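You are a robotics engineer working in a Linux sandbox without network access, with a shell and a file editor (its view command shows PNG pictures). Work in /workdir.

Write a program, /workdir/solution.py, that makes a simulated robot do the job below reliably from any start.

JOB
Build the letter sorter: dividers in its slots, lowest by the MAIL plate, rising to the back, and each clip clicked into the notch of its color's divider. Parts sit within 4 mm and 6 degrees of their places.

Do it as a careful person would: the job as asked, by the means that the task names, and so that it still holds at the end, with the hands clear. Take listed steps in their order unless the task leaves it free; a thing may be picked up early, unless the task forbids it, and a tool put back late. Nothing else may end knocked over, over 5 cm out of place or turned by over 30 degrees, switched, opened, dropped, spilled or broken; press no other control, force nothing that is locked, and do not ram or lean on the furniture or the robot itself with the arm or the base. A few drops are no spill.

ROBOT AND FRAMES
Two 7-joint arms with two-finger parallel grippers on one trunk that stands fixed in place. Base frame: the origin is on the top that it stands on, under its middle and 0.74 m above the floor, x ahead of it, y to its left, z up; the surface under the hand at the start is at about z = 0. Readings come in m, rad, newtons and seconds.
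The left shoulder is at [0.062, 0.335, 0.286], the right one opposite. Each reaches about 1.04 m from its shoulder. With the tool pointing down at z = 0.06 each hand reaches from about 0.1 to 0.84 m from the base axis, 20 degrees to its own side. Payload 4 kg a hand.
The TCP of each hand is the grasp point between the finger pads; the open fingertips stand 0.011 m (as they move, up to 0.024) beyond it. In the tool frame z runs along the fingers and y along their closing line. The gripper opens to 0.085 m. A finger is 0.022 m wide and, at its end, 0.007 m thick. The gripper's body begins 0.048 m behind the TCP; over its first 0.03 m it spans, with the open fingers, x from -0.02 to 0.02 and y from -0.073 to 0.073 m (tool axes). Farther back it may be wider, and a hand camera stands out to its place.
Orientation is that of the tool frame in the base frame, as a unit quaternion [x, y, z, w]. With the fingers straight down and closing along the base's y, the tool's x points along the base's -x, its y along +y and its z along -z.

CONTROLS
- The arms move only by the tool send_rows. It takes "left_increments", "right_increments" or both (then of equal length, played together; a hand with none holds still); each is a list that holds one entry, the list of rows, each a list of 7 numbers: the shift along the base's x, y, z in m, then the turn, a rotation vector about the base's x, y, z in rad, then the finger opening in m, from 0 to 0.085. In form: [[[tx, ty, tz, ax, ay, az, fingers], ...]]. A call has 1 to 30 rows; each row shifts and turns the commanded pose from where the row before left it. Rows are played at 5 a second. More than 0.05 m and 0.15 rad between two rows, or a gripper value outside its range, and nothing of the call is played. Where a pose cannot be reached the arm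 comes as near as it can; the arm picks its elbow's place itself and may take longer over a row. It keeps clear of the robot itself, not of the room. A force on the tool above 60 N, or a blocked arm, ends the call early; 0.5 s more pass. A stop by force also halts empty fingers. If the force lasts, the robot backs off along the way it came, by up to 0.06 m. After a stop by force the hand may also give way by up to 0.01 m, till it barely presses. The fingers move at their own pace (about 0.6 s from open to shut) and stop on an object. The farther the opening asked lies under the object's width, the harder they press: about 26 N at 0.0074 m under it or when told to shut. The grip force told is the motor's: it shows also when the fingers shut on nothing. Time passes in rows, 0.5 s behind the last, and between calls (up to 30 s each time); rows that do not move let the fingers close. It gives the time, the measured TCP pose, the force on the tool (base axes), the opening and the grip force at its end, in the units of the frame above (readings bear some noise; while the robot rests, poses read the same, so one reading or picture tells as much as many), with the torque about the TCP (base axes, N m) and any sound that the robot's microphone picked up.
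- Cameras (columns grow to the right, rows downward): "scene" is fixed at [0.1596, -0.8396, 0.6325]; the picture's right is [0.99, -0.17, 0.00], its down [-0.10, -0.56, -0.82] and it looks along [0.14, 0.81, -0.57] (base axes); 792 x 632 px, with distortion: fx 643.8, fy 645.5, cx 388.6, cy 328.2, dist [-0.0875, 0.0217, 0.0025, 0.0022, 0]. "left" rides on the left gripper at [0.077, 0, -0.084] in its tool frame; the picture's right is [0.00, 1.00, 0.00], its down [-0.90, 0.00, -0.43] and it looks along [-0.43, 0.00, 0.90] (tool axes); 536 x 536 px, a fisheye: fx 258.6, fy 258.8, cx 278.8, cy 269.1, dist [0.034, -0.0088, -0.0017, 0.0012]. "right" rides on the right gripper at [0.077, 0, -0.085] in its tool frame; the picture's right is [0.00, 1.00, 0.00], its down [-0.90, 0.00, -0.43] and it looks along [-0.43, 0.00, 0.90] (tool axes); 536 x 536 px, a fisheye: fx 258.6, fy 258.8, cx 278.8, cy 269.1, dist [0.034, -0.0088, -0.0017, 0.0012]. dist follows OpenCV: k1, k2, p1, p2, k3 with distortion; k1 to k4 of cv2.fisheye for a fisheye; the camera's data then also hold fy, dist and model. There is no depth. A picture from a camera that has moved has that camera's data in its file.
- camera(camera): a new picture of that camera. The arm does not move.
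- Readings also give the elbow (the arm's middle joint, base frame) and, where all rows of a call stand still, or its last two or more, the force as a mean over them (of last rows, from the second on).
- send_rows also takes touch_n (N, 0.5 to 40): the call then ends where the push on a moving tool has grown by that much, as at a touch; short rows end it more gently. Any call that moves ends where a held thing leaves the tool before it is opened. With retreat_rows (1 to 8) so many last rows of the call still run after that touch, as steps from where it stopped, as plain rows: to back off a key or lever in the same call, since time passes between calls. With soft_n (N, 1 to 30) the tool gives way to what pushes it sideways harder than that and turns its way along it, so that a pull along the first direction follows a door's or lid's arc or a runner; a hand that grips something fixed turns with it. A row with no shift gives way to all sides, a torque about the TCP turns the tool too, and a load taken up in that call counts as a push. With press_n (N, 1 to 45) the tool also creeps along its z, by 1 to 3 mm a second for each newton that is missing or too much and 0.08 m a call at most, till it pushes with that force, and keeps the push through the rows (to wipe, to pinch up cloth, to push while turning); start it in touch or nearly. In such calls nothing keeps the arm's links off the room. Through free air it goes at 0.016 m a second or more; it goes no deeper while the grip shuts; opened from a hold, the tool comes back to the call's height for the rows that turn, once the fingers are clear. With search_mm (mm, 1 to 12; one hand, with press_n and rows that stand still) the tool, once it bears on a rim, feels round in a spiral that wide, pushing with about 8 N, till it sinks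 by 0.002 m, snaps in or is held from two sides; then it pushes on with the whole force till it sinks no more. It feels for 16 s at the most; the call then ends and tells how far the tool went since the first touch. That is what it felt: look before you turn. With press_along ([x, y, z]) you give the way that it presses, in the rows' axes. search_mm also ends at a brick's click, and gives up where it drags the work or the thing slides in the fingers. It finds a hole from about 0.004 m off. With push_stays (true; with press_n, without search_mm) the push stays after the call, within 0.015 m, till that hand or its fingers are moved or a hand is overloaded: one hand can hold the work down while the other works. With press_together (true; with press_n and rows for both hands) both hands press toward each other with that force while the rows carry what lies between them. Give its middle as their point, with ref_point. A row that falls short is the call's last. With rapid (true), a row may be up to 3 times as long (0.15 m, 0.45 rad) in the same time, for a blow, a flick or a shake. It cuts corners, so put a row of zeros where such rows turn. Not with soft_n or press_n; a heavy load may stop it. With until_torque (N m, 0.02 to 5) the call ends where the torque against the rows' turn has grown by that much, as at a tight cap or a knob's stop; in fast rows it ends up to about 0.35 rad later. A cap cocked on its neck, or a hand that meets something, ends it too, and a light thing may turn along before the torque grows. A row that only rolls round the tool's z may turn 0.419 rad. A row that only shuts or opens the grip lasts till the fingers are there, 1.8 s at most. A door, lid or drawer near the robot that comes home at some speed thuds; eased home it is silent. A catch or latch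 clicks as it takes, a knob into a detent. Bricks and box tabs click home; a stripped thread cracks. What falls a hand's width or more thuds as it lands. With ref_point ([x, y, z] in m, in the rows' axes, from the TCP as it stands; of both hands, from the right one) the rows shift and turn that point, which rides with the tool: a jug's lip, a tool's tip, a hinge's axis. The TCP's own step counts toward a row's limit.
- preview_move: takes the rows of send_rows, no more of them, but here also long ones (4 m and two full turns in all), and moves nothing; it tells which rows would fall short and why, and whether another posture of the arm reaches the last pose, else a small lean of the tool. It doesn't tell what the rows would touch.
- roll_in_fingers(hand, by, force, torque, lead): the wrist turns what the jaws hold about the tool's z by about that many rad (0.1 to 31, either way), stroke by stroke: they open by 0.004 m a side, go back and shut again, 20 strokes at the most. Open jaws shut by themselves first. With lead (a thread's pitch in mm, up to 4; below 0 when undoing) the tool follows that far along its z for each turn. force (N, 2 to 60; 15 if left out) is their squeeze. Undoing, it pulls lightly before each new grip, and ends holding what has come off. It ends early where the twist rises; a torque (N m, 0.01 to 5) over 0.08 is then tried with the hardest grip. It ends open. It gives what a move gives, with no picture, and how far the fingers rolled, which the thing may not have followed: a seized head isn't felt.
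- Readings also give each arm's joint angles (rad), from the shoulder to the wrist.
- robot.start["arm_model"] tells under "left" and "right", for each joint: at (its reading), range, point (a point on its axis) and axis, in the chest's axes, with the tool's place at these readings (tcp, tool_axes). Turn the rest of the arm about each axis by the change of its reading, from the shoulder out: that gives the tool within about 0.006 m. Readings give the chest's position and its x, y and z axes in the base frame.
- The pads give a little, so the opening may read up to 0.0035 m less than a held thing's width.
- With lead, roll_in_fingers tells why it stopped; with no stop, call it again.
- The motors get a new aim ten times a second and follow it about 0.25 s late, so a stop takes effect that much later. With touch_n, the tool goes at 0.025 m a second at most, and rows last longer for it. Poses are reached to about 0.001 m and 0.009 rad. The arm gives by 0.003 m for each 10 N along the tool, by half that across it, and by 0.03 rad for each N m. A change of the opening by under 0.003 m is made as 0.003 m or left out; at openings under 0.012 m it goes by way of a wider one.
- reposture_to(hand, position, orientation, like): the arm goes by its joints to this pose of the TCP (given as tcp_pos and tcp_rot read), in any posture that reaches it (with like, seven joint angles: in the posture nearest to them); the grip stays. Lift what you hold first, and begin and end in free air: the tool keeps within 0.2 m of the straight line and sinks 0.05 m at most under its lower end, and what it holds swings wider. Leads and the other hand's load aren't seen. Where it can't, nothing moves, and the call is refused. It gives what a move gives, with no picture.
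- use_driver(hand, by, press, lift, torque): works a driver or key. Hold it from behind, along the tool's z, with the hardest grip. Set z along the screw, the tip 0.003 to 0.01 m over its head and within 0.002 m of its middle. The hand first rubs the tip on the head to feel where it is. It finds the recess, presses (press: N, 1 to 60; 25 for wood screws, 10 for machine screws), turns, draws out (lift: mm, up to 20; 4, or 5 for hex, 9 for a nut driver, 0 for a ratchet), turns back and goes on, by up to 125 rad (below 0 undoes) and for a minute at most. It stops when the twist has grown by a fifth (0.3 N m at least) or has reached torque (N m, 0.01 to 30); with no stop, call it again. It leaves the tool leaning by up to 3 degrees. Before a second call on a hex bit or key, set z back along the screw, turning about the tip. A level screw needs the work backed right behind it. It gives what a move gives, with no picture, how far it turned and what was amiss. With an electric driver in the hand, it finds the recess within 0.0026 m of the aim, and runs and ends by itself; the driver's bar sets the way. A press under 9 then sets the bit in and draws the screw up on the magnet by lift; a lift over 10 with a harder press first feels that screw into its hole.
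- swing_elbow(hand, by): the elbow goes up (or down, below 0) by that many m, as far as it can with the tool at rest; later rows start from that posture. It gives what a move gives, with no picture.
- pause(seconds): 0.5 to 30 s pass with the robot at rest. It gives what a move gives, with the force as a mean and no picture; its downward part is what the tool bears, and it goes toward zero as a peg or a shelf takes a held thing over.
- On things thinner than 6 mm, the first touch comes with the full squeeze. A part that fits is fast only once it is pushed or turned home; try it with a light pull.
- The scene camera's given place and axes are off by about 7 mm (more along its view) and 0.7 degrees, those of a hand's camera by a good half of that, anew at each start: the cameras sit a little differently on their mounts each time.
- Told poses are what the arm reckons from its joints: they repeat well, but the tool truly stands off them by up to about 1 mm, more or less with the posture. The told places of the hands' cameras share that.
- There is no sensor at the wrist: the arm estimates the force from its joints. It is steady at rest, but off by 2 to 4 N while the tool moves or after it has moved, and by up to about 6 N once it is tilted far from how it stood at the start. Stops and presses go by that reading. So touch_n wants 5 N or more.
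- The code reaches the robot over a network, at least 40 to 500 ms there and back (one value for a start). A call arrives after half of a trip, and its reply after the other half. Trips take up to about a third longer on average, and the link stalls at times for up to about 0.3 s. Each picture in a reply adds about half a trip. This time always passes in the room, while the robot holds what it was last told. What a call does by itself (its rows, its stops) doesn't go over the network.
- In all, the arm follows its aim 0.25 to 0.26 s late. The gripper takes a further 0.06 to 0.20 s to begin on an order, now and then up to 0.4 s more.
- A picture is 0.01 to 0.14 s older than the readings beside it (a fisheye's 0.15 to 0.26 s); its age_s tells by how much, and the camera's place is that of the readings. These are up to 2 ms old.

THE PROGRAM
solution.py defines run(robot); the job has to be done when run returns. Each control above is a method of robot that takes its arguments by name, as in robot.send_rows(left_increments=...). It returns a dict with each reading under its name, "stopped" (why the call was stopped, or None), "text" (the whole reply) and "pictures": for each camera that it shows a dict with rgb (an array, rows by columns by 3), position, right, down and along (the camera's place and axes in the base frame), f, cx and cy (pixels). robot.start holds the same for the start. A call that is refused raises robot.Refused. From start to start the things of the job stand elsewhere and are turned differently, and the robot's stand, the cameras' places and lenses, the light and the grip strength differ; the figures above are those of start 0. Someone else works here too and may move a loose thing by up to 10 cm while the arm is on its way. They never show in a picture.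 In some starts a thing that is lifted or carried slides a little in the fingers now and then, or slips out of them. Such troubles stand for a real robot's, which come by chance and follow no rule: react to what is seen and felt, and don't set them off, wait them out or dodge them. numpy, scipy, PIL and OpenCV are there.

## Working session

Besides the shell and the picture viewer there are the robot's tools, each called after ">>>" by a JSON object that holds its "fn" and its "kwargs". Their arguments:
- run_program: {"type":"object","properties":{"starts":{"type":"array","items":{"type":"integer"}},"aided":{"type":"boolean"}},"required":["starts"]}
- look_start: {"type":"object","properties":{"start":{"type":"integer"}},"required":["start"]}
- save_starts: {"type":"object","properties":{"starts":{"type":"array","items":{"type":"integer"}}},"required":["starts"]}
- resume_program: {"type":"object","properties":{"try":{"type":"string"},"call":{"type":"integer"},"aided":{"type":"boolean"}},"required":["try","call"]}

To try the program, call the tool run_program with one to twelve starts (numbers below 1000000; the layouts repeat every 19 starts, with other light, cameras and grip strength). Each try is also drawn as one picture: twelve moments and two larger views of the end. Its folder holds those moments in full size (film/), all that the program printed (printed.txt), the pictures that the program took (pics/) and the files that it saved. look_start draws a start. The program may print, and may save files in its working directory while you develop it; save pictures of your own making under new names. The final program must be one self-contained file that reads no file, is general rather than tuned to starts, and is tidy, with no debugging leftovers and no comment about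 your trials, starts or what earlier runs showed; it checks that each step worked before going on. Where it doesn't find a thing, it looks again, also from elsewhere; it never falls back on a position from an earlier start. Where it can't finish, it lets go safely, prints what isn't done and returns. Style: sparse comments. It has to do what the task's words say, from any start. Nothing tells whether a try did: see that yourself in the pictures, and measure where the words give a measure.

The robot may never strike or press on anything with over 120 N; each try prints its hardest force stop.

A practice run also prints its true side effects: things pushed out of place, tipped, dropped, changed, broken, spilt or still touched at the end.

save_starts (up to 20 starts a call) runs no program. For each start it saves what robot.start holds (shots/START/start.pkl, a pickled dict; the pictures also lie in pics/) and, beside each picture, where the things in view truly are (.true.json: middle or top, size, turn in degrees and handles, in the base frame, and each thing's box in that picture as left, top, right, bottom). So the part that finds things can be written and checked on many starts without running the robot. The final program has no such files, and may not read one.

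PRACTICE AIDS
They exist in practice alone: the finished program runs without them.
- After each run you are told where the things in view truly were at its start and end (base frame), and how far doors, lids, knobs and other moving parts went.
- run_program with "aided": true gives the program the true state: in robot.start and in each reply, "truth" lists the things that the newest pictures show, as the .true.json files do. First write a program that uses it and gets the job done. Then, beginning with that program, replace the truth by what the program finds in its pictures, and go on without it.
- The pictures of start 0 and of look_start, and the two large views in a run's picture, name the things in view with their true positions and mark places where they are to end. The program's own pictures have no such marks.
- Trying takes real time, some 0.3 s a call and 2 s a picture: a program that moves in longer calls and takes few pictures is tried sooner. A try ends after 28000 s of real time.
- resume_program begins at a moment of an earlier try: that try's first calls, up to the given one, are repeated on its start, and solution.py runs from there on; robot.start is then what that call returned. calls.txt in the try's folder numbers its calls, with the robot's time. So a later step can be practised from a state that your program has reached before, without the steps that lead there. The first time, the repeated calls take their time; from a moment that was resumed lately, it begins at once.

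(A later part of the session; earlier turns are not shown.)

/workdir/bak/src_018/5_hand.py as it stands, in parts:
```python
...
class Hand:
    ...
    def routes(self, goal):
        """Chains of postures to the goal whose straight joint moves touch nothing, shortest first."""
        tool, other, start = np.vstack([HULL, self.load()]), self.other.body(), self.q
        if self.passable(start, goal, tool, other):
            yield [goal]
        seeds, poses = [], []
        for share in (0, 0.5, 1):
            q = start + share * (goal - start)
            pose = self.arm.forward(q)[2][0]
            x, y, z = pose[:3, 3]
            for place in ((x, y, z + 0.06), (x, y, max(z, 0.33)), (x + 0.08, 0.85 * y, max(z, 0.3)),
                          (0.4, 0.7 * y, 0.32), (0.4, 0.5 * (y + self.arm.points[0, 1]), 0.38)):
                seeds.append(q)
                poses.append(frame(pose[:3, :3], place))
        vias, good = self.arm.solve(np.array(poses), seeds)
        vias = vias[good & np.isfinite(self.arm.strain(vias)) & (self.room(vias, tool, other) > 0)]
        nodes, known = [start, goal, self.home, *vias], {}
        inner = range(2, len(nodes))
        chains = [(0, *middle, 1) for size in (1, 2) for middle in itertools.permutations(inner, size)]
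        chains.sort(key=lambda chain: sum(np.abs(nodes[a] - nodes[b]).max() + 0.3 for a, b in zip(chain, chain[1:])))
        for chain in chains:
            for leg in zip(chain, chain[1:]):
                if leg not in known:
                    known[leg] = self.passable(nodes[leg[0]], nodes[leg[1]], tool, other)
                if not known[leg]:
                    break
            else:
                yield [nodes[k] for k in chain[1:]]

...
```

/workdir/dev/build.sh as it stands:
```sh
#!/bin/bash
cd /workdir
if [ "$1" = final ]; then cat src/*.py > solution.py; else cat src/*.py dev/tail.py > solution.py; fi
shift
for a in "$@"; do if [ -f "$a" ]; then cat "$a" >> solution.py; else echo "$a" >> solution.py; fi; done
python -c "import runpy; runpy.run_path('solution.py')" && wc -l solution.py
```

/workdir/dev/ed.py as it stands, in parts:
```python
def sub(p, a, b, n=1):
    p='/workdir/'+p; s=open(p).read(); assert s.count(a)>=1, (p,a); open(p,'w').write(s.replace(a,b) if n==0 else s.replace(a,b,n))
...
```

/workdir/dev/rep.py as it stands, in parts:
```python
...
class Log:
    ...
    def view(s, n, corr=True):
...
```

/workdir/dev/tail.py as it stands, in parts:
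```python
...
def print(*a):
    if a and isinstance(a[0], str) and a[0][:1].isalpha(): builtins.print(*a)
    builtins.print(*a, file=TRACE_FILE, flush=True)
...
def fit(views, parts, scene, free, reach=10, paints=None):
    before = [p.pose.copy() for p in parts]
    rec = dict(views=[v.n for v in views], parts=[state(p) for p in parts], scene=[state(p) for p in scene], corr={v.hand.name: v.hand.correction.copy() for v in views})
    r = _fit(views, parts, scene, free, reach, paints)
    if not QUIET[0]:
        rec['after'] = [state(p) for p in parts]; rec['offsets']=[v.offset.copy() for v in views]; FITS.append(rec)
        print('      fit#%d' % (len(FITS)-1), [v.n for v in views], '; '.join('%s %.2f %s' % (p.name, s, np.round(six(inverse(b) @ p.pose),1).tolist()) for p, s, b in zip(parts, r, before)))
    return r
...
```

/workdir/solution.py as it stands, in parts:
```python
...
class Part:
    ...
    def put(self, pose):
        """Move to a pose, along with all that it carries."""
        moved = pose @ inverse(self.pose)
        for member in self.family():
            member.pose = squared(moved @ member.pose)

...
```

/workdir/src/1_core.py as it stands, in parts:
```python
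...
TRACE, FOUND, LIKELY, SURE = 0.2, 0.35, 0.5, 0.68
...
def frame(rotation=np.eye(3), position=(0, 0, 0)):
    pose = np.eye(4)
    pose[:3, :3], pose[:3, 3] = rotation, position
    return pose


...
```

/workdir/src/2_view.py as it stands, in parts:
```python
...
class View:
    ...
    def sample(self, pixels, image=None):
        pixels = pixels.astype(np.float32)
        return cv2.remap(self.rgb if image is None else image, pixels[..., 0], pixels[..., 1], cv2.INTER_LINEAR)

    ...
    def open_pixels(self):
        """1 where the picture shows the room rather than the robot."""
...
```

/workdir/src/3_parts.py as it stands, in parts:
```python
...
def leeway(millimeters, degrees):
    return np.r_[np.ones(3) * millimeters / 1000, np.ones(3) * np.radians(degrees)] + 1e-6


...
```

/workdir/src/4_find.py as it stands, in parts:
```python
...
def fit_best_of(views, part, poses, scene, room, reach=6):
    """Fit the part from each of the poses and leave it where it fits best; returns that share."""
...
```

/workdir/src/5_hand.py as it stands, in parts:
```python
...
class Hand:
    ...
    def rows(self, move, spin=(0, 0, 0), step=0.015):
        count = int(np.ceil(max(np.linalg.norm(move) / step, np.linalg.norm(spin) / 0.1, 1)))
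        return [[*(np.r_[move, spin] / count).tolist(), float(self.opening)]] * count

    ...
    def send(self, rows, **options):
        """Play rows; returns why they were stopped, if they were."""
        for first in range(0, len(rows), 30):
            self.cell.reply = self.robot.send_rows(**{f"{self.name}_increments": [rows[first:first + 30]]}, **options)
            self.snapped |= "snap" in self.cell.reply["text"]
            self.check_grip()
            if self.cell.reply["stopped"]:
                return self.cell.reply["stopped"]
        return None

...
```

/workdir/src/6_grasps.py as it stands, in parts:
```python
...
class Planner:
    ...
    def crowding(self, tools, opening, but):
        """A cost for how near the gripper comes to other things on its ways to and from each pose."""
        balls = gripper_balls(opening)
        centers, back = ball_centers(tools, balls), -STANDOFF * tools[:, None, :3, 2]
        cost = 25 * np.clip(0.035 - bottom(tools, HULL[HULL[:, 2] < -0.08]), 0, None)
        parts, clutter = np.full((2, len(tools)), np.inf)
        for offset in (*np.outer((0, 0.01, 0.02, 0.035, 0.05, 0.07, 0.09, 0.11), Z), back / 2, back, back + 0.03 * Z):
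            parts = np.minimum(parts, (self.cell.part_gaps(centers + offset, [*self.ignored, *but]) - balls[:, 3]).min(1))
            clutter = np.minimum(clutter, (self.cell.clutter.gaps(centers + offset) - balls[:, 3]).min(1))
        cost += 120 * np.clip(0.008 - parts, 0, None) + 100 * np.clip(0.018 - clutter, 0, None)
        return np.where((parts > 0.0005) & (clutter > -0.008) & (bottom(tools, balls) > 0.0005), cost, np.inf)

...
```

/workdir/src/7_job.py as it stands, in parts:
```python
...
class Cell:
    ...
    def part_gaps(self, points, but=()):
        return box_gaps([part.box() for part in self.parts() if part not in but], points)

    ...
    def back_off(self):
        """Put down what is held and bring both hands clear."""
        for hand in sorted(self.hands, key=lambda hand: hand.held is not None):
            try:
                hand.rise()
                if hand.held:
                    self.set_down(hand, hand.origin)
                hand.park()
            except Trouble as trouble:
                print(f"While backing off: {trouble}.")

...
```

```bash
cd /workdir && cat src/4_find.py
```

```text
# ---------------------------------------------------------------- finding things on the desk

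class Grid:
    """Cells over the part of the desk that the hands reach."""

    LOW, HIGH = np.array([-0.04, -0.68]), np.array([0.64, 0.62])

    def __init__(self, step):
        self.step = step
        self.xy = np.dstack(np.meshgrid(*(np.arange(a, b, step) for a, b in zip(self.LOW, self.HIGH)), indexing="ij"))

    def layers(self, views, images, height):
        """What each view's image holds for the cells at that height, and whether the view shows them."""
        points = np.dstack([self.xy, np.full(self.xy.shape[:2], height)])
        pixels = [view.project(points) for view in views]
        values = [view.sample(at, image) for view, at, image in zip(views, pixels, images)]
        return np.array(values), np.array([view.sample(at, view.open_pixels()) > 0.99 for view, at in zip(views, pixels)])

    def index(self, xy):
        index = np.rint((xy - self.LOW) / self.step).astype(int).clip(0, np.array(self.xy.shape[:2]) - 1)
        return index[..., 0], index[..., 1]


def rectangle_kernel(local, length, width, step):
    """Weights that reward a filled rectangle with an empty rim."""
    outside = (np.abs(local) - (length / 2, width / 2)).max(2)
    inside, around = np.clip(0.5 - outside / step, 0, 1), np.abs(outside - 0.006) < 0.003
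    return (inside / inside.sum() - around / around.sum()).astype(np.float32)


def matches(views, paints, height, marks, count):
    """Level poses at which all rectangles (x of the middle, length, width) match the paints, best first."""
    grid = Grid(0.002)
    values, shown = grid.layers(views, [sum(map(view.likeness, paints)) for view in views], height)
    evidence = ((values * shown).sum(0) / (shown.sum(0) + 0.5)).astype(np.float32)
    radius = max(abs(x) + np.hypot(length, width) / 2 for x, length, width in marks) + 0.01
    span = np.arange(-int(radius / grid.step), int(radius / grid.step) + 1) * grid.step
    offsets = np.dstack(np.meshgrid(span, span, indexing="ij"))
    yaws, scores = np.arange(0, 180, np.degrees(0.005 / radius)), []
    for yaw in yaws:
        kernels = [rectangle_kernel(offsets @ turn(Z, yaw)[:2, :2] - (x, 0), *size, grid.step) for x, *size in marks]
        scores.append(np.min([cv2.filter2D(evidence, -1, kernel) for kernel in kernels], 0))
    best, angles = np.max(scores, 0), yaws[np.argmax(scores, 0)]
    peaks = map(tuple, np.argwhere((best == ndimage.maximum_filter(best, 21)) & (best > 0.06 / len(marks))))
    return [shift(*grid.xy[cell], height) @ turn(Z, angles[cell])
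            for cell in sorted(peaks, key=lambda cell: -best[cell])[:count]]


def best_fitting(views, guesses, scene, room=None):
    """The guess that fits the views best, and the share of its outline that was found."""
    shares = [fit(views, [part], scene, {part: part.play() if room is None else room}, 6)[0] for part in guesses]
    return (guesses[np.argmax(shares)], max(shares)) if shares else (None, 0)


def fit_best_of(views, part, poses, scene, room, reach=6):
    """Fit the part from each of the poses and leave it where it fits best; returns that share."""
    results = [(0, part.pose)]
    for pose in poses:
        part.put(pose)
        results.append((fit(views, [part], scene, {part: room}, reach)[0], part.pose))
    share, pose = max(results, key=lambda result: result[0])
    part.put(pose)
    return share


def find_sorter(views, base, front, least=0.25):
    """Move the base, with all that it carries, to where it fits best; `front` is the way its plate roughly faces."""
    paints = ["brown", "wood"] if base.carried else ["brown"]
    peaks = matches(views, paints, BASE_SIZE[2], [(0, *BASE_SIZE[:2])], 3)
    members, results = [base, *base.carried], []
    for divider in base.carried:
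        divider.put(divider.seat(base))
    for pose in [base.pose] + [peak @ shift(0, aside, 0) for peak in peaks for aside in (0, -0.014, 0.014)]:
        base.put(level(pose, 0) @ turn(Z, 180 * (pose[:3, 1] @ front > 0)))
        results.append((np.mean(fit(views, members, base.family(), {base: base.play()}, 8)), base.pose))
        if results[-1][0] > 0.58:
            break
    share, pose = max(results, key=lambda result: result[0])
    base.put(pose)
    if share < least:
        raise Trouble("the base is not to be seen")


def find_standing(views, color, height, scene):
    """The best match for a divider that stands upright in its holder, and its share."""
    stripes = [(side * STRIPE_PLACE, STRIPE_SIZE[0], 0.005) for side in (-1, 1)]
    guesses = [Divider(color, height, pose @ shift(0, 0, STRIPE_DROP))
               for pose in matches(views, [color], FOOT_HEIGHT + height - STRIPE_DROP, stripes, 2)]
    return best_fitting(views, guesses, scene, leeway((10, 10, 1), (0.3, 0.5, 5)))


def identify_dividers(views, scene):
    """The standing dividers, lowest first; each height is given to one color only."""
    options = {key: find_standing(views, *key, scene) for key in itertools.product(COLORS, DIVIDER_HEIGHTS)}
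    dividers = max(([options[key] for key in zip(order, DIVIDER_HEIGHTS)] for order in itertools.permutations(COLORS)),
                   key=lambda row: sum(share ** 2 for _, share in row))
    dividers = [divider for divider, _ in dividers if divider]
    shares = [fit(views, [divider], scene + dividers, {divider: divider.play()}, 4)[0] for divider in dividers]
    if len(dividers) < len(COLORS) or min(shares) < TRACE:
        raise Trouble("not all dividers are to be seen")
    return dividers


def find_divider(views, color, height, scene):
    """A divider that stands in its holder, or else wherever it has fallen."""
    standing, share = find_standing(views, color, height, scene)
    fallen = share < SURE and find_fallen(views, Divider(color, height, np.eye(4)), scene, max(share, LIKELY))
    return fallen or (standing if share > TRACE else None)


def find_clip(views, color, scene):
    """A clip that rests on the desk or on a low thing, or else wherever it has fallen."""
    length, width, height = CLIP_SIZE
    for floor in (0, 0.021):
        poses = [pose @ shift(0, 0, -width / 2) @ turn(X, 90)
                 for pose in matches(views, [color], floor + width, [(0, length, height)], 2)]
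        poses += [pose @ shift(0, 0, -height / 2)
                  for pose in matches(views, [color], floor + height, [(0, length, width)], 2)]
        clip, share = best_fitting(views, [Clip(color, pose) for pose in poses], scene)
        if share > SURE:
            break
    else:
        clip = find_fallen(views, Clip(color, np.eye(4)), scene, LIKELY)
    if clip and closed_side(views, clip, scene) < 0:
        clip.nudge(turn(X, 180))
    return clip


def without_parts(view, paint, scene):
    """The likeness to a paint, blanked where the known parts bear it."""
    image = view.likeness(paint).copy()
    for part in scene:
        for center, size, _ in (block for block in part.blocks if block[2] == paint):
            corners = carry(part.pose, center + CORNERS * np.add(size, 0.004))
            if view.in_picture(view.project(corners)).any():
                cv2.fillConvexPoly(image, cv2.convexHull(view.project(corners).astype(np.int32)), 0)
    return cv2.GaussianBlur(image, (0, 0), 1.5) * view.open_pixels()


def color_peaks(views, images, count):
    """The places in the room at which the views agree most on small patches in their images."""
    grid, heights = Grid(0.004), np.arange(0.004, 0.135, 0.006)
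    patches = [image - cv2.morphologyEx(image, cv2.MORPH_OPEN, np.ones((31, 31))) for image in images]
    layers = (grid.layers(views, patches, height) for height in heights)
    score = ndimage.gaussian_filter([values.sum(0) / (shown.sum(0) + 2) for values, shown in layers], (0.6, 1.5, 1.5))
    peaks = map(tuple, np.argwhere((score == ndimage.maximum_filter(score, 9)) & (score > 0.04)))
    return [np.r_[grid.xy[cell[1:]], heights[cell[0]]] for cell in sorted(peaks, key=lambda cell: -score[cell])[:count]]


def find_fallen(views, part, scene, least):
    """Look for a part in any pose: try many turns about each patch of its color, and fit the likeliest."""
    images = {paint: [without_parts(view, paint, scene) for view in views] for *_, paint in part.blocks}
    turns = Rotation.random(15000, random_state=0).as_matrix()
    results = [(0, part.pose)]
    for peak in color_peaks(views, images[part.color], 5):
        score = 0
        for center, size, paint in part.blocks:
            points = peak + (center + 0.85 * CORNERS * size - part.MARK) @ turns.transpose(0, 2, 1)
            seen = sum(view.sample(view.project(points), image) for view, image in zip(views, images[paint]))
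            score += seen.mean(1) - 200 * np.clip(-0.006 - points[..., 2].min(1), 0, None)
        for _ in range(6):
            rotation = turns[score.argmax()]
            score[(np.abs(rotation.T @ turns).diagonal(0, 1, 2) > 0.93).all(1)] = -np.inf
            part.put(frame(rotation, peak - rotation @ part.MARK))
            results.append((fit(views, [part], scene, {part: leeway(10, 20)}, 8)[0], part.pose))
        if max(share for share, _ in results) > SURE:
            break
    share, pose = max(results, key=lambda result: result[0])
    part.put(pose)
    return part if share > least else None


def face_colors(view, pose, normal, spans, scene=()):
    """The colors on a grid (xs, ys, zs) of a face, and how squarely the view shows it: 0 where it doesn't."""
    points = carry(pose, np.stack(np.meshgrid(*spans, indexing="ij"), -1).squeeze())
    flat = points.reshape(-1, 3)
    hidden = ~view.sees(flat) | np.array([first_hits(view.eye, flat, [part.box()]) >= 0 for part in scene]).any(0)
    facing = max(unit(view.eye - flat.mean(0)) @ pose[:3, :3] @ normal, 0)
    return view.sample(view.project(points)), facing * (hidden.mean() < 0.1)


def clip_marks(view, pose, scene):
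    """How well the view shows a clip's channel, and the print beside its closed side, where the pose has them."""
    half, across, marks = CLIP_SIZE / 2, (-0.0048, 0, 0.0048), 0
    faces = [(-Z, np.linspace(-0.015, 0.015, 9), -half[2], 0.2)]
    faces += [(side * X, side * half[0], np.linspace(-0.01, -0.004, 4), 0) for side in (-1, 1)]
    for normal, xs, zs, expected in faces:
        rgb, facing = face_colors(view, pose, normal, (xs, across, zs), scene)
        wall, channel, other_wall = np.log(rgb + 0.03).mean(int(normal[0] != 0))
        contrast = min(np.abs(channel - wall).max(), np.abs(channel - other_wall).max())
        marks += facing ** 2 * (min(contrast, 0.6) - expected)
    for side in (-1, 1):
        spans = np.linspace(-0.014, 0.014, 29), side * half[1], np.linspace(-0.008, 0.008, 16)
        rgb, facing = face_colors(view, pose, side * Y, spans, scene)
        busy = np.abs(np.diff(rgb.mean(2), axis=0)).mean(0) + 1e-3
        marks += facing ** 4 * busy[8:].sum() / busy.sum()
    return marks


def closed_side(views, clip, scene):
    """Above 0 where the views bear out which side of the clip is the closed one, below 0 where it is the other."""
    scene = [part for part in scene if part is not clip]
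    return sum(clip_marks(view, clip.pose, scene) - clip_marks(view, clip.pose @ turn(X, 180), scene) for view in views)


def plate_vote(view, pose):
    """Above 0 where the view shows brass on the -y side of a base at that pose, below 0 where it shows none."""
    spans = np.linspace(-0.022, 0.022, 23), -BASE_SIZE[1] / 2, BASE_SIZE[2] / 2 + np.linspace(-0.005, 0.005, 5)
    rgb, facing = face_colors(view, pose, -Y, spans)
    return likeness(rgb, "brass").mean() - 0.25 if facing > 0.15 else 0.0


class Clutter:
    """Everything on the desk that is not a part: how high it stands, and where the desk is bare."""

    def __init__(self, views, parts):
        self.grid = grid = Grid(0.005)
        images = [self.marked(view, parts) for view in views]
        values, shown = grid.layers(views, images, 0.01)
        shown &= values[..., 3] < 1.01
        seen, plain = shown.sum(0), ((values[..., 3] > 0.5) & shown).sum(0)
        flat = self.agreeing(values, shown) >= np.clip(seen // 2, 1, 2)
        tall = np.zeros(seen.shape)
        for height in np.arange(0.04, SAFE_HEIGHT, 0.0075):
            tall[self.solid(views, images, flat, height)] = height + 0.005
        for part in parts:
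            tall[box_gaps([part.box()], np.dstack([grid.xy, np.full(seen.shape, part.box()[0][2, 3])])) < 0.02] = 0
        labels, _ = ndimage.label(tall, np.ones((3, 3)))
        tall[np.bincount(labels.ravel())[labels] < 10] = 0
        low = ndimage.binary_opening(plain < 0.25 * seen, np.ones((2, 2)))
        self.heights = np.maximum(0.025 * low, ndimage.grey_dilation(ndimage.grey_closing(tall, 5), 3))
        levels = np.arange(0, 0.3, grid.step)
        empty = levels >= self.heights[..., None]
        self.field = grid.step * (ndimage.distance_transform_edt(empty) - ndimage.distance_transform_edt(~empty))
        gray = (values[..., :3].mean(-1) / [[[np.median(value[mask][:, :3])]] for value, mask in zip(values, shown)])
        edges = np.array([ndimage.gaussian_gradient_magnitude(layer, 0.7) > 0.02 for layer in gray])
        bare = (seen >= 2) & (plain > 0.5 * seen) & ((edges & shown).sum(0) < 0.6 * seen) & (self.heights == 0)
        self.bare = grid.step * ndimage.distance_transform_edt(self.without_paper(bare, values, shown))

    @staticmethod
    def without_paper(bare, values, shown):
        """The plain patches but those that are bluer than the desk, which may be the top of a pile."""
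        tints = np.ma.array(np.log((values[..., 2] + 0.05) / (values[..., 0] + 0.05)), mask=~(shown & bare))
        for _ in range(3):
            tints -= (tints - tints.mean(0)).mean((1, 2)).filled(0)[:, None, None]
        tint = (tints.mean(0) - np.ma.median(tints)).filled(0)
        labels, count = ndimage.label(ndimage.binary_opening(bare, np.ones((5, 5))))
        return np.r_[False, ndimage.mean(tint, labels, 1 + np.arange(count)) < 0.03][labels]

    @staticmethod
    def marked(view, parts):
        """The picture with a fourth layer: 1 where it is as plain as the desk, 2 where it shows a part."""
        rgb = cv2.GaussianBlur(view.rgb, (0, 0), 1.2)
        plain = (rgb.min(2) > 0.4) & (rgb.min(2) > 0.68 * rgb.max(2))
        known = np.zeros(plain.shape, np.float32)
        for part in parts:
            if (unit(part.corners() - view.eye) @ view.pose[:3, 2]).min() > 0.1:
                cv2.fillConvexPoly(known, cv2.convexHull(view.project(part.corners()).astype(np.int32)), 2)
        plain = cv2.erode(plain.astype(np.float32), np.ones((5, 5)))
        return np.dstack([rgb, np.maximum(plain, cv2.dilate(known, np.ones((9, 9))))])

    @staticmethod
    def agreeing(values, shown):
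        """For each view and cell, how many other views show nearly the same color there."""
        logs = np.log(values[..., :3] + 0.05)
        count = np.zeros(shown.shape, int)
        for a, b in itertools.combinations(range(len(logs)), 2):
            both = np.nonzero(shown[a] & shown[b])
            apart = logs[a][both] - logs[b][both]
            brighter = apart.mean(1)
            same = (np.abs(brighter) < 0.4) & (np.abs(apart - brighter[:, None]).max(1) < 0.12)
            count[a][both] += same
            count[b][both] += same
        return count

    def solid(self, views, images, flat, height):
        """The cells at that height where the views agree on a color that nothing flat accounts for."""
        grid = self.grid
        values, shown = grid.layers(views, images, height)
        shown &= ~((values[..., 3] > 0.5) & shown).any(0)
        votes = 0
        for view, explained, agreed in zip(views, flat, self.agreeing(values, shown)):
            ground = view.eye[:2] + (grid.xy - view.eye[:2]) * (view.eye[2] - 0.01) / (view.eye[2] - height)
            inside = ((ground > grid.LOW) & (ground < grid.HIGH)).all(2)
            votes += inside & ~explained[grid.index(ground)] & (agreed > 0)
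        return (votes >= 2) & (votes > 0.5 * shown.sum(0))

    def gaps(self, points):
        index = np.moveaxis((points - (*self.grid.LOW, 0)) / self.grid.step, -1, 0)
        return ndimage.map_coordinates(self.field, index, order=1, mode="nearest") - self.grid.step / 2

    def spots(self, part, others, count):
        """Places with room to lay a part down, the handiest first; a clip wants bare desk."""
        points, boxes = np.dstack([self.grid.xy, np.full(self.bare.shape, 0.01)]), [other.box() for other in others]
        radius = np.linalg.norm(part.size) / 2 + 0.008
        room = np.minimum(self.bare if isinstance(part, Clip) else self.gaps(points), box_gaps(boxes, points)) - radius
        above = np.minimum(self.gaps(points + 0.08 * Z), box_gaps(boxes, points + 0.08 * Z))
        outward = np.clip(np.abs(points[..., 1]) - 0.35, 0, None)
        score = 3 * np.minimum(room, 0.027) + np.minimum(above, 0.12) - outward
        score -= 0.4 * np.linalg.norm(points - part.pose[:3, 3], axis=2)
        score[(room < 0) | (points[..., 0] < 0.16) | (outward > 0.15)] = -np.inf
        spots = []
        while len(spots) < count and np.isfinite(score.max()):
            spots.append(self.grid.xy[np.unravel_index(score.argmax(), score.shape)])
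            score[np.linalg.norm(self.grid.xy - spots[-1], axis=2) < 0.04] = -np.inf
        return spots
```

```bash
cd /workdir && cat src/3_parts.py; cat dev/tail.py; cat dev/drop.py dev/h2.py
```

```text
# ---------------------------------------------------------------- the parts

class Part:
    """A rigid thing made of painted blocks (center, size, paint).

    MARK is a point in its color; PERCH is how much too high it stands where it has missed its seat."""

    def __init__(self, name, pose, blocks, spacing):
        self.name, self.pose, self.blocks = name, pose, blocks
        self.carried = []
        rows = []
        for index, (center, size, _) in enumerate(blocks):
            for axis, a, b in itertools.product(range(3), (-0.5, 0.5), (-0.5, 0.5)):
                count = int(size[axis] / spacing)
                for share in (np.arange(count) + 0.5) / max(count, 1) - 0.5:
                    rows.append((*(center + np.roll((share, a, b), axis) * size), axis, index))
        rows = np.array(rows)
        self.edges = rows[self.is_sharp(rows[:, :3])]
        corners = np.array([center + sign * np.array(size) / 2 for center, size, _ in blocks for sign in (-1, 1)])
        self.middle, self.size = (corners.max(0) + corners.min(0)) / 2, np.ptp(corners, axis=0)

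    def is_sharp(self, points):
        return np.ones(len(points), bool)

    def shown_edges(self):
        return self.edges

    def family(self):
        return [self] + [member for part in self.carried for member in part.family()]

    def put(self, pose):
        """Move to a pose, along with all that it carries."""
        moved = pose @ inverse(self.pose)
        for member in self.family():
            member.pose = squared(moved @ member.pose)

    def nudge(self, motion):
        self.put(self.pose @ motion)

    def seats(self, carrier):
        """The two poses, half a turn apart, in which it sits on its carrier."""
        return np.array([carrier.pose @ self.place() @ turn(Z, spin) for spin in (0, 180)])

    def seat(self, carrier):
        return max(self.seats(carrier), key=lambda pose: pose[:3, 0] @ self.pose[:3, 0])

    def is_home(self, carrier):
        """Whether it is in its seat, but for a last push."""
        off = inverse(self.seat(carrier)) @ self.pose
        return np.abs(off[:3, 3] / (0.003, 0.002, 0.006)).max() < 1 and off[:3, :3].diagonal().min() > 0.995

    @property
    def up(self):
        """Which of its axes points upward the most."""
        axis = np.abs(self.pose[2, :3]).argmax()
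        return np.eye(3)[axis] * np.sign(self.pose[2, axis])

    def play(self):
        """How far it may be off its pose, as it rests on a level surface or else leans on something."""
        if self.pose[2, :3] @ self.up < 0.995:
            return leeway(3, 3)
        return leeway(10 - 9 * np.abs(self.up), 0.3 + 10 * np.abs(self.up))

    def box(self):
        return self.pose @ shift(self.middle), self.size

    def corners(self):
        return carry(self.pose, self.middle + self.size * CORNERS)

    def balls(self, hold):
        """Balls in the tool frame that stand for the part while it is held."""
        radius = self.size.min() / 2
        spans = [np.linspace(radius - side / 2, side / 2 - radius, int(side / 0.02) + 2) for side in self.size]
        centers = np.unique(list(itertools.product(*spans)), axis=0) + self.middle
        return np.c_[carry(hold, centers), np.full(len(centers), radius)]


class Base(Part):
    """The origin is under its middle, x runs along the slots, and the MAIL plate faces -y."""

    def __init__(self, pose):
        top = BASE_SIZE[2]
        slots = [((0, y, top), (*SLOT_SIZE, 2e-5), "slot") for y in SLOT_PLACES]
        super().__init__("base", pose, [((0, 0, top / 2), BASE_SIZE, "brown"), *slots], 0.0027)

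    def shown_edges(self):
        return self.edges[~np.isin(self.edges[:, 4], [1 + DIVIDER_HEIGHTS.index(d.height) for d in self.carried])]


class Divider(Part):
    """The origin is in the middle of its top line, x runs along it and z points up."""

    MARK = np.array([STRIPE_PLACE, 0, -STRIPE_DROP])
    PERCH = TONGUE_HEIGHT

    def __init__(self, color, height, pose):
        self.color, self.height = color, height
        ear, board = (DIVIDER_LENGTH - NOTCH_LENGTH) / 2, height - TONGUE_HEIGHT - NOTCH_DEPTH
        blocks = [((0, 0, -NOTCH_DEPTH - board / 2), (DIVIDER_LENGTH, DIVIDER_THICKNESS, board), "wood"),
                  ((0, 0, TONGUE_HEIGHT / 2 - height), (TONGUE_LENGTH, DIVIDER_THICKNESS, TONGUE_HEIGHT), "wood")]
        for side in (-1, 1):
            blocks.append(((side * (NOTCH_LENGTH + ear) / 2, 0, -NOTCH_DEPTH / 2),
                           (ear, DIVIDER_THICKNESS, NOTCH_DEPTH), "wood"))
            blocks.append(((side * STRIPE_PLACE, 0, -STRIPE_DROP),
                           (STRIPE_SIZE[0], DIVIDER_THICKNESS + 2e-5, STRIPE_SIZE[1]), color))
        super().__init__(f"{color} divider", pose, blocks, 0.003)

    def is_sharp(self, points):
        return (DIVIDER_LENGTH / 2 - np.abs(points[:, 0]) > 0.008) | (points[:, 2] < -0.008)

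    def play(self):
        return leeway((2, 8, 0.5), (0.2, 0.2, 4)) if self.pose[2, 2] > 0.999 else leeway(8, 4)

    def place(self):
        """Where it belongs, in the base's frame."""
        return shift(0, SLOT_PLACES[DIVIDER_HEIGHTS.index(self.height)], BASE_SIZE[2] - TONGUE_HEIGHT + self.height)


class Clip(Part):
    """The origin is in its middle, x runs along the channel and z points to the closed side."""

    MARK = np.zeros(3)
    PERCH = NOTCH_DEPTH

    def __init__(self, color, pose):
        self.color = color
        length, width, height = CLIP_SIZE
        wall = (width - CHANNEL_WIDTH) / 2
        blocks = [((0, 0, CHANNEL_DEPTH / 2), (length, width, height - CHANNEL_DEPTH), color)]
        blocks += [((0, side * (width - wall) / 2, (CHANNEL_DEPTH - height) / 2), (length, wall, CHANNEL_DEPTH), color)
                   for side in (-1, 1)]
        super().__init__(f"{color} clip", pose, blocks, 0.0015)

    def place(self):
        """Where it belongs, in its divider's frame."""
        return shift(0, 0, CLIP_SIZE[2] / 2 - NOTCH_DEPTH - CHANNEL_DEPTH)


# ---------------------------------------------------------------- fitting parts to pictures

class Outline:
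    """The points of a part's painted edges that a view should show."""

    def __init__(self, view, part, scene, paints):
        self.view, self.part = view, part
        scene = [part] + [other for other in scene if other is not part]
        boxes = [(item.pose @ shift(center), size) for item in scene for center, size, _ in item.blocks]
        painted = np.array([paint for item in scene for *_, paint in item.blocks] + ["room"])
        edges = part.shown_edges()
        edges = edges[np.isin(painted[edges[:, 4].astype(int)], paints or painted)]
        self.local, self.axis, self.block = edges[:, :3], edges[:, 3].astype(int), edges[:, 4].astype(int)
        points, _, normals = self.geometry()
        normals *= np.linalg.norm(points - view.eye, axis=1, keepdims=True) / view.focal.mean()
        within, inner, outer, beyond = (first_hits(view.eye, points + pixels * normals, boxes)
                                        for pixels in (-1.5, -0.1, 0.1, 2.5))
        keep = (inner == self.block) & (painted[outer] != painted[self.block])
        keep &= (painted[within] == painted[inner]) & (painted[beyond] == painted[outer])
        keep &= (painted[self.block] != "wood") | ~np.isin(outer, np.flatnonzero(painted[:len(part.blocks)] != "wood"))
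        keep[keep] = view.sees(points[keep])
        self.local, self.axis, self.block = self.local[keep], self.axis[keep], self.block[keep]
        self.paints = painted[self.block]

    def geometry(self):
        """The points, their edges' directions, and the outward directions across the line of sight."""
        pose = self.part.pose
        points, along = carry(pose, self.local), pose[:3, :3].T[self.axis]
        centers = carry(pose, [center for center, *_ in self.part.blocks])[self.block]
        normals = unit(np.cross(points - self.view.eye, along))
        return points, along, normals * np.sign((normals * (points - centers)).sum(1, keepdims=True))

    def measure(self, reach):
        """Search across each edge for the paint's border, up to `reach` pixels away."""
        self.points, along, self.normals = self.geometry()
        rays = self.points - self.view.eye
        self.pixel = np.linalg.norm(rays, axis=1) / self.view.focal.mean()
        steps = np.arange(-reach - 2, reach + 2.1, 0.5)
        line = self.points[:, None] + (self.pixel[:, None] * steps)[..., None] * self.normals[:, None]
        beside = (self.pixel[:, None] * np.cross(self.normals, unit(rays)))[:, None]
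        rgb = np.mean([self.view.sample(self.view.project(line + k * beside)) for k in (-0.8, 0, 0.8)], 0)
        like = np.zeros(rgb.shape[:2])
        for paint in set(self.paints):
            like[self.paints == paint] = likeness(rgb[self.paints == paint], paint)
        border = np.clip(like[:, :-8] - like[:, 8:], 0, 1)
        slope = np.linalg.norm(rgb[:, 2:] - rgb[:, :-2], axis=2)
        best = (border * slope[:, 3:-3] * np.exp(-0.5 * (steps[4:-4] / reach) ** 2)).argmax(1)
        rows = np.arange(len(best))
        before, peak, after = (slope[rows, best + k] for k in (2, 3, 4))
        self.miss = steps[best + 4] + np.clip(0.25 * (after - before) / np.maximum(2 * peak - before - after, 1e-6),
                                              -0.5, 0.5)
        self.found = border[rows, best] > 0.25
        washed_out = self.view.sample(self.view.project(line[:, int(2 * reach), None]), self.view.glare)[:, 0] > 0.5
        self.length = np.linalg.norm(np.cross(along, unit(rays)), axis=1) * (self.found | ~washed_out)
        self.strength = self.found * self.length * border[rows, best] * np.where(self.paints == "brown", 0.3, 1)

    def jacobian(self, owner):
        if isinstance(owner, Part) and self.part in owner.family():
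            pose, sign = owner.pose, 1
        elif owner is self.view:
            pose, sign = self.view.pose, -1
        elif owner is self.view.hand:
            pose, sign = self.view.tool @ shift(0, 0, FOCUS), -1
        else:
            return np.zeros((len(self.points), 6))
        normals = self.normals @ pose[:3, :3]
        return sign * np.hstack([normals, np.cross(carry(inverse(pose), self.points), normals)]) / self.pixel[:, None]


def leeway(millimeters, degrees):
    return np.r_[np.ones(3) * millimeters / 1000, np.ones(3) * np.radians(degrees)] + 1e-6


def fit(views, parts, scene, free, reach=10, paints=None):
    """Move the owners in `free` (parts, views or hands, each within its leeway) till the parts match the views.

    Returns for each part the share of its outline that was found in place."""
    weights = 1 / np.concatenate(list(free.values())) ** 2
    moved = np.zeros(len(weights))
    for stage, reach in enumerate((reach, reach, reach / 2, reach / 2, 3, 2, 2)):
        if stage in (0, 2, 5):
            outlines = [Outline(view, part, scene, paints) for view in views for part in parts
                        if view.in_picture(view.project(part.corners())).any()]
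            outlines = [outline for outline in outlines if len(outline.local)]
        if not outlines:
            break
        for outline in outlines:
            outline.measure(np.ceil(reach))
        miss = np.concatenate([outline.miss for outline in outlines])
        strength = np.concatenate([outline.strength for outline in outlines])
        jacobian = np.block([[outline.jacobian(owner) for owner in free] for outline in outlines])
        step = np.zeros(len(weights))
        for scale in (reach, reach / 2, reach / 4, reach / 4):
            weighted = jacobian.T * strength / (1 + ((miss - jacobian @ step) / scale) ** 2) ** 2 / EDGE_NOISE ** 2
            step = np.linalg.solve(weighted @ jacobian + np.diag(weights), weighted @ miss - weights * moved)
        moved += step
        for owner, six in zip(free, step.reshape(-1, 6)):
            owner.nudge(twist(six))
    shares = []
    for part in parts:
        own = [outline for outline in outlines if outline.part is part]
        in_place = sum(outline.length @ (outline.found & (np.abs(outline.miss) < 1.5)) for outline in own)
        shares.append(in_place / (sum(outline.length.sum() for outline in own) + 8))
    return shares


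# ---- development logging
import pickle, time, traceback, os
np.set_printoptions(precision=2, suppress=True, linewidth=200)
LOG = []
import builtins
TRACE_FILE = open('trace.txt', 'w') if os.path.basename(os.getcwd()) != 'workdir' else None
def print(*a):
    if a and isinstance(a[0], str) and a[0][:1].isalpha(): builtins.print(*a)
    builtins.print(*a, file=TRACE_FILE, flush=True)
def six(p): return np.r_[p[:3,3]*1000,np.degrees(Rotation.from_matrix(p[:3,:3]).as_rotvec())]
_vi = View.__init__
def _view_init(self, picture, hand):
    _vi(self, picture, hand); self.n = len(LOG)
    LOG.append(dict(pic={k: v for k, v in picture.items() if k != 'rgb'}, hand=hand.name, reply={k: v for k, v in hand.cell.reply.items() if k not in ('pictures','text','truth')}, corr=hand.correction.copy(), mounts=list(hand.mounts)))
View.__init__ = _view_init
FITS = []
def state(p): return (type(p).__name__, getattr(p,'color',None), getattr(p,'height',None), p.pose.copy(), [c.name for c in p.carried])
_fit = fit
QUIET = [0]
def fit(views, parts, scene, free, reach=10, paints=None):
    before = [p.pose.copy() for p in parts]
    rec = dict(views=[v.n for v in views], parts=[state(p) for p in parts], scene=[state(p) for p in scene], corr={v.hand.name: v.hand.correction.copy() for v in views})
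    r = _fit(views, parts, scene, free, reach, paints)
    if not QUIET[0]:
        rec['after'] = [state(p) for p in parts]; rec['offsets']=[v.offset.copy() for v in views]; FITS.append(rec)
        print('      fit#%d' % (len(FITS)-1), [v.n for v in views], '; '.join('%s %.2f %s' % (p.name, s, np.round(six(inverse(b) @ p.pose),1).tolist()) for p, s, b in zip(parts, r, before)))
    return r
def wrap(cls, name, quiet=False, show=None):
    f = getattr(cls, name)
    def g(self, *a, **k):
        cell = self if isinstance(self, Cell) else self.cell
        t0, c0 = cell.reply['t'], time.process_time()
        if show is None: print('%6.0f %s %s' % (t0, name, ' '.join(getattr(x, 'name', '') for x in a if hasattr(x, 'name'))))
        QUIET[0] += quiet
        try: r = f(self, *a, **k)
        finally: QUIET[0] -= quiet
        if show: show(self, a, r, time.process_time() - c0)
        return r
    setattr(cls, name, g)
def show_calibrate(c, a, r, cpu): print('%6.0f calibrated views..%d' % (c.reply['t'], len(LOG)-1), [np.round(six(h.correction),2).tolist() for h in c.hands], c.front)
wrap(Cell, 'calibrate', False, show_calibrate)
def show_survey(c, a, r, cpu):
    print('%6.0f surveyed cpu %.0f views..%d' % (c.reply['t'], cpu, len(LOG)-1), 'corr', [np.round(six(h.correction),1).tolist() for h in c.hands])
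    for p in c.parts(): print('       ', p.name, getattr(p,'height',''), np.round(p.pose[:3,3]*1000,1), 'yaw %.1f' % heading(p.pose), 'up', p.pose[2,:3], [x.name for x in p.carried])
def show_plans(s, a, r, cpu):
    print('       plans %d cpu %.1f' % (len(r), cpu), [(round(float(p.cost),2), p.hand.name, np.round(six(p.grasp.pose)[:3]).tolist(), round(float(np.degrees(np.arccos(np.clip(-(s.part.pose@p.grasp.pose)[2,2],-1,1))))), np.round(p.goal[:3,3],2).tolist()) for p in r[:1]])
def off_seat(h):
    if not h.held: return ''
    p=h.held; c=h.cell; carrier=c.base if isinstance(p,Divider) else next((d for d in c.base.carried if d.color==p.color),None)
    if carrier is None: return ''
    pose=h.pose@h.hold; seat=max(p.seats(carrier),key=lambda s:s[:3,0]@pose[:3,0])
    if distance(pose,seat)>0.04: return ''
    low=(0,0,-p.height) if isinstance(p,Divider) else (0,0,-0.0125)
    return 'off '+str(np.round((carry(pose,low)-carry(seat,low))@c.base.pose[:3,:3]*1000,1).tolist())
def show_feel(h, a, r, cpu): print('       feel %.1f of %.1f' % (r*1000, a[0]*1000), off_seat(h), 'snap' if h.snapped else '')
def show_search(h, a, r, cpu): print('       search %.1f' % (r*1000), off_seat(h), 'snap' if h.snapped else '', (h.cell.reply['stopped'] or '')[30:150])
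def show_in(c, a, r, cpu): print('       in slot', r)
def show_held(c, a, r, cpu): print('       held', np.round(six(a[0].hold),1).tolist(), 'corr', np.round(six(a[0].correction),2).tolist())
wrap(Hand,'search',False,show_search); wrap(Cell,'is_in_slot',False,show_in); wrap(Cell,'locate_held',False,show_held)
_so = Hand.set_opening
def set_opening(self, opening):
    closing = opening < self.opening and not self.held and self.pose[2, 3] < 0.14
    _so(self, opening)
    if closing: print('       shut to %.1f reads %.1f' % (opening * 1000, self.width * 1000), self.reading('wrist_force'))
Hand.set_opening = set_opening
_cg = Hand.check_grip
def check_grip(self):
    if self.held and self.width < self.grasp.span - 0.003:
        print('       SLIP at %.1f' % self.cell.reply['t'], self.held.name, 'tcp', np.round(self.pose[:3,3]*1000), 'from', np.round(self.origin[:3,3]*1000), self.cell.reply['stopped'], [l for l in self.cell.reply['text'].split('\n') if 'heard' in l])
    _cg(self)
Hand.check_grip = check_grip
def show_settle(h, a, r, cpu): print('       settle', np.round(six(inverse(a[0]) @ h.pose),1).tolist())
def show_look(h, a, r, cpu):
    if not r: print('       no look', h.name, np.round(a[0],2))
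def show_press(h, a, r, cpu): print('       press', h.snapped, off_seat(h), h.reading('wrist_force'))
def show_grip(h, a, r, cpu): print('       grip', h.name, h.width, h.reading('gripper_force'), h.reading('wrist_force'))
def show_travel(h, a, r, cpu):
    if not r: print('       no travel', h.name, np.round(h.q,2), np.round(a[0],2))
def show_reposture(h, a, r, cpu):
    if not r: print('       refused', h.name, np.round(a[0],2))
    elif np.abs(h.q-a[0]).max()>0.15: print('       other posture', h.name, np.round(a[0],2), h.q)
def show_reach(h, a, r, cpu):
    if not r: print('       cannot reach')
for n in ('seat_divider','mount_clip','click_on','push_home','set_down','back_off','free_clip','insert'): wrap(Cell, n)
wrap(Cell, 'survey', True, show_survey)
wrap(Planner, 'plans', False, show_plans)
for n, s in dict(feel_down=show_feel, settle=show_settle, aim=show_look, press=show_press, grip=show_grip, travel=show_travel, reposture=show_reposture, can_follow=show_reach, has_room_along=lambda h, a, r, cpu: print('       low way', r, 'z', np.round(np.percentile(a[0][:, 2, 3], [0, 50, 100])*1000), 'n', len(a[0]))).items(): wrap(Hand, n, False, s)
_run = run
def run(robot):
    _rp = robot.reposture_to
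    def reposture_to(**k):
        try: return _rp(**k)
        except robot.Refused as e: print('       why:', str(e)[:260]); raise
    robot.reposture_to = reposture_to
    try: _run(robot)
    except Exception:
        print(traceback.format_exc()); raise
    finally:
        pickle.dump(dict(start={k: v for k, v in robot.start.items() if k != 'text'}, views=LOG, fits=FITS), open('log.pkl', 'wb'))
        print('cpu', round(time.process_time()), 'MB', __import__('resource').getrusage(0).ru_maxrss // 1024)


# ---- development harness: lets go of held parts on the way, to practise the recovery
import zlib
DROP = dict(share=None, ferrying=False)
def drop_now(hand, step):
    print('       DROP', hand.held.name, DROP['share'], np.round((hand.pose @ hand.hold)[:3, 3] * 1000))
    DROP['share'] = None
    step = list(0.5 * np.array(step[:3])) + [0, 0, 0]
    rows = [step + [hand.opening]] * 1 + [step + [min(OPEN, hand.grasp.span + 0.009)]] * 3 + [[0] * 6 + [min(OPEN, hand.grasp.span + 0.009)]] * 4 + [[0] * 6 + [hand.opening]] * 2
    hand.cell.reply = hand.robot.send_rows(**{hand.name + '_increments': [rows]})
    if hand.width > hand.grasp.span - 0.003:
        hand.cell.reply = hand.robot.send_rows(**{hand.name + '_increments': [[[0] * 6 + [hand.opening]] * 3]})
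    hand.check_grip()
def arm_drops(robot, choose):
    rng = np.random.default_rng(zlib.crc32(robot.start['pictures']['scene']['rgb'].tobytes()))
    ferry, send = Hand.ferry, Hand.send
    def ferry2(h, goals, above):
        DROP['share'] = choose(h, goals, rng); DROP['ferrying'] = True
        try: ferry(h, goals, above)
        finally: DROP['ferrying'] = False
    def send2(h, rows, **o):
        if h.held and DROP['ferrying'] and DROP['share'] is not None and len(rows) > 8 and rows[0] != rows[-1]:
            k = max(1, int(DROP['share'] * len(rows)) - 2)
            send(h, rows[:k]); drop_now(h, rows[min(k, len(rows) - 1)])
        return send(h, rows, **o)
    Hand.ferry, Hand.send = ferry2, send2
    return rng
PATIENCE = 4
_run2 = run
def run(robot):
    todo = {}
    def choose(h, goals, rng):
        to_seat = (goals[0] @ h.hold)[2, 3] > 0.05
        if to_seat and h.held.name in todo: return todo.pop(h.held.name)
    rng = arm_drops(robot, choose)
    if rng.random() < 0.6:
        todo[rng.choice(COLORS) + ' divider'] = rng.uniform(0.25, 1.05)
    else:
        for c in rng.choice(COLORS, 2, replace=False): todo[c + ' clip'] = rng.uniform(0.85, 1.1)
    print('       todo', todo)
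    _run2(robot)
```

```bash
cd /workdir && cp -r src bak/src_025pre && cat dev/ed.py && python - <<'EOF'
exec(open('dev/ed.py').read())
sub('src/5_hand.py', '''        for first in range(0, len(rows), 30):
            self.cell.reply = self.robot.send_rows(**{f"{self.name}_increments": [rows[first:first + 30]]}, **options)
''', '''        for first in range(0, len(rows), 30):
            self.cell.reply = self.robot.send_rows(**{f"{self.name}_increments": [rows[first:first + 30]]}, **options)
''')
sub('src/7_job.py', '''            except Trouble as trouble:
                print(f"While backing off: {trouble}.")''', '''            except (Trouble, self.robot.Refused, ValueError) as trouble:
                print(f"While backing off: {trouble}.")''')
sub('src/7_job.py', '''        except Trouble as trouble:
            print(f"Looking again: {trouble}.")''', '''        except (Trouble, robot.Refused, ValueError) as trouble:
            print(f"Looking again: {trouble}.")''')
sub('src/4_find.py', '''        for _ in range(6):
            rotation = turns[score.argmax()]
            score[(np.abs(rotation.T @ turns).diagonal(0, 1, 2) > 0.93).all(1)] = -np.inf
            part.put(frame(rotation, peak - rotation @ part.MARK))
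            results.append((fit(views, [part], scene, {part: leeway(10, 20)}, 8)[0], part.pose))
        if max(share for share, _ in results) > SURE:
            break
''', '''        poses = []
        for _ in range(6):
            rotation = turns[score.argmax()]
            score[(np.abs(rotation.T @ turns).diagonal(0, 1, 2) > 0.93).all(1)] = -np.inf
            poses.append(frame(rotation, peak - rotation @ part.MARK))
        results.append((fit_best_of(views, part, poses, scene, leeway(10, 20), 8), part.pose))
        if results[-1][0] > SURE:
            break
''')
EOF
dev/build.sh dev dev/drop.py dev/h2.py; awk 'length>120 {print FILENAME": "FNR": "length}' src/*.py; free -m; nproc
```

```text
def sub(p, a, b, n=1):
    p='/workdir/'+p; s=open(p).read(); assert s.count(a)>=1, (p,a); open(p,'w').write(s.replace(a,b) if n==0 else s.replace(a,b,n))
def between(p, a, b, new):
    p='/workdir/'+p; s=open(p).read(); i=s.index(a); j=s.index(b,i) if b else len(s); open(p,'w').write(s[:i]+new+s[j:])
1972 solution.py
src/4_find.py: 19: 122
src/6_grasps.py: 94: 122
               total        used        free      shared  buff/cache   available
Mem:            3984         385        3371          13         455        3599
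Swap:              0           0           0
2
```

```bash
cd /workdir && python - <<'EOF'
exec(open('dev/ed.py').read())
sub('src/4_find.py', '''        return np.array(values), np.array([view.sample(at, view.open_pixels()) > 0.99 for view, at in zip(views, pixels)])
''', '''        shown = [view.sample(at, view.open_pixels()) > 0.99 for view, at in zip(views, pixels)]
        return np.array(values), np.array(shown)
''')
sub('src/6_grasps.py', '''        parts, clutter = np.full((2, len(tools)), np.inf)
''', '''        (parts, clutter), ignored = np.full((2, len(tools)), np.inf), [*self.ignored, *but]
''')
sub('src/6_grasps.py', '''self.cell.part_gaps(centers + offset, [*self.ignored, *but])''', '''self.cell.part_gaps(centers + offset, ignored)''')
EOF
dev/build.sh dev dev/drop.py dev/h2.py; awk 'length>120 {print FILENAME": "FNR": "length}' src/*.py
```

```text
1973 solution.py
```

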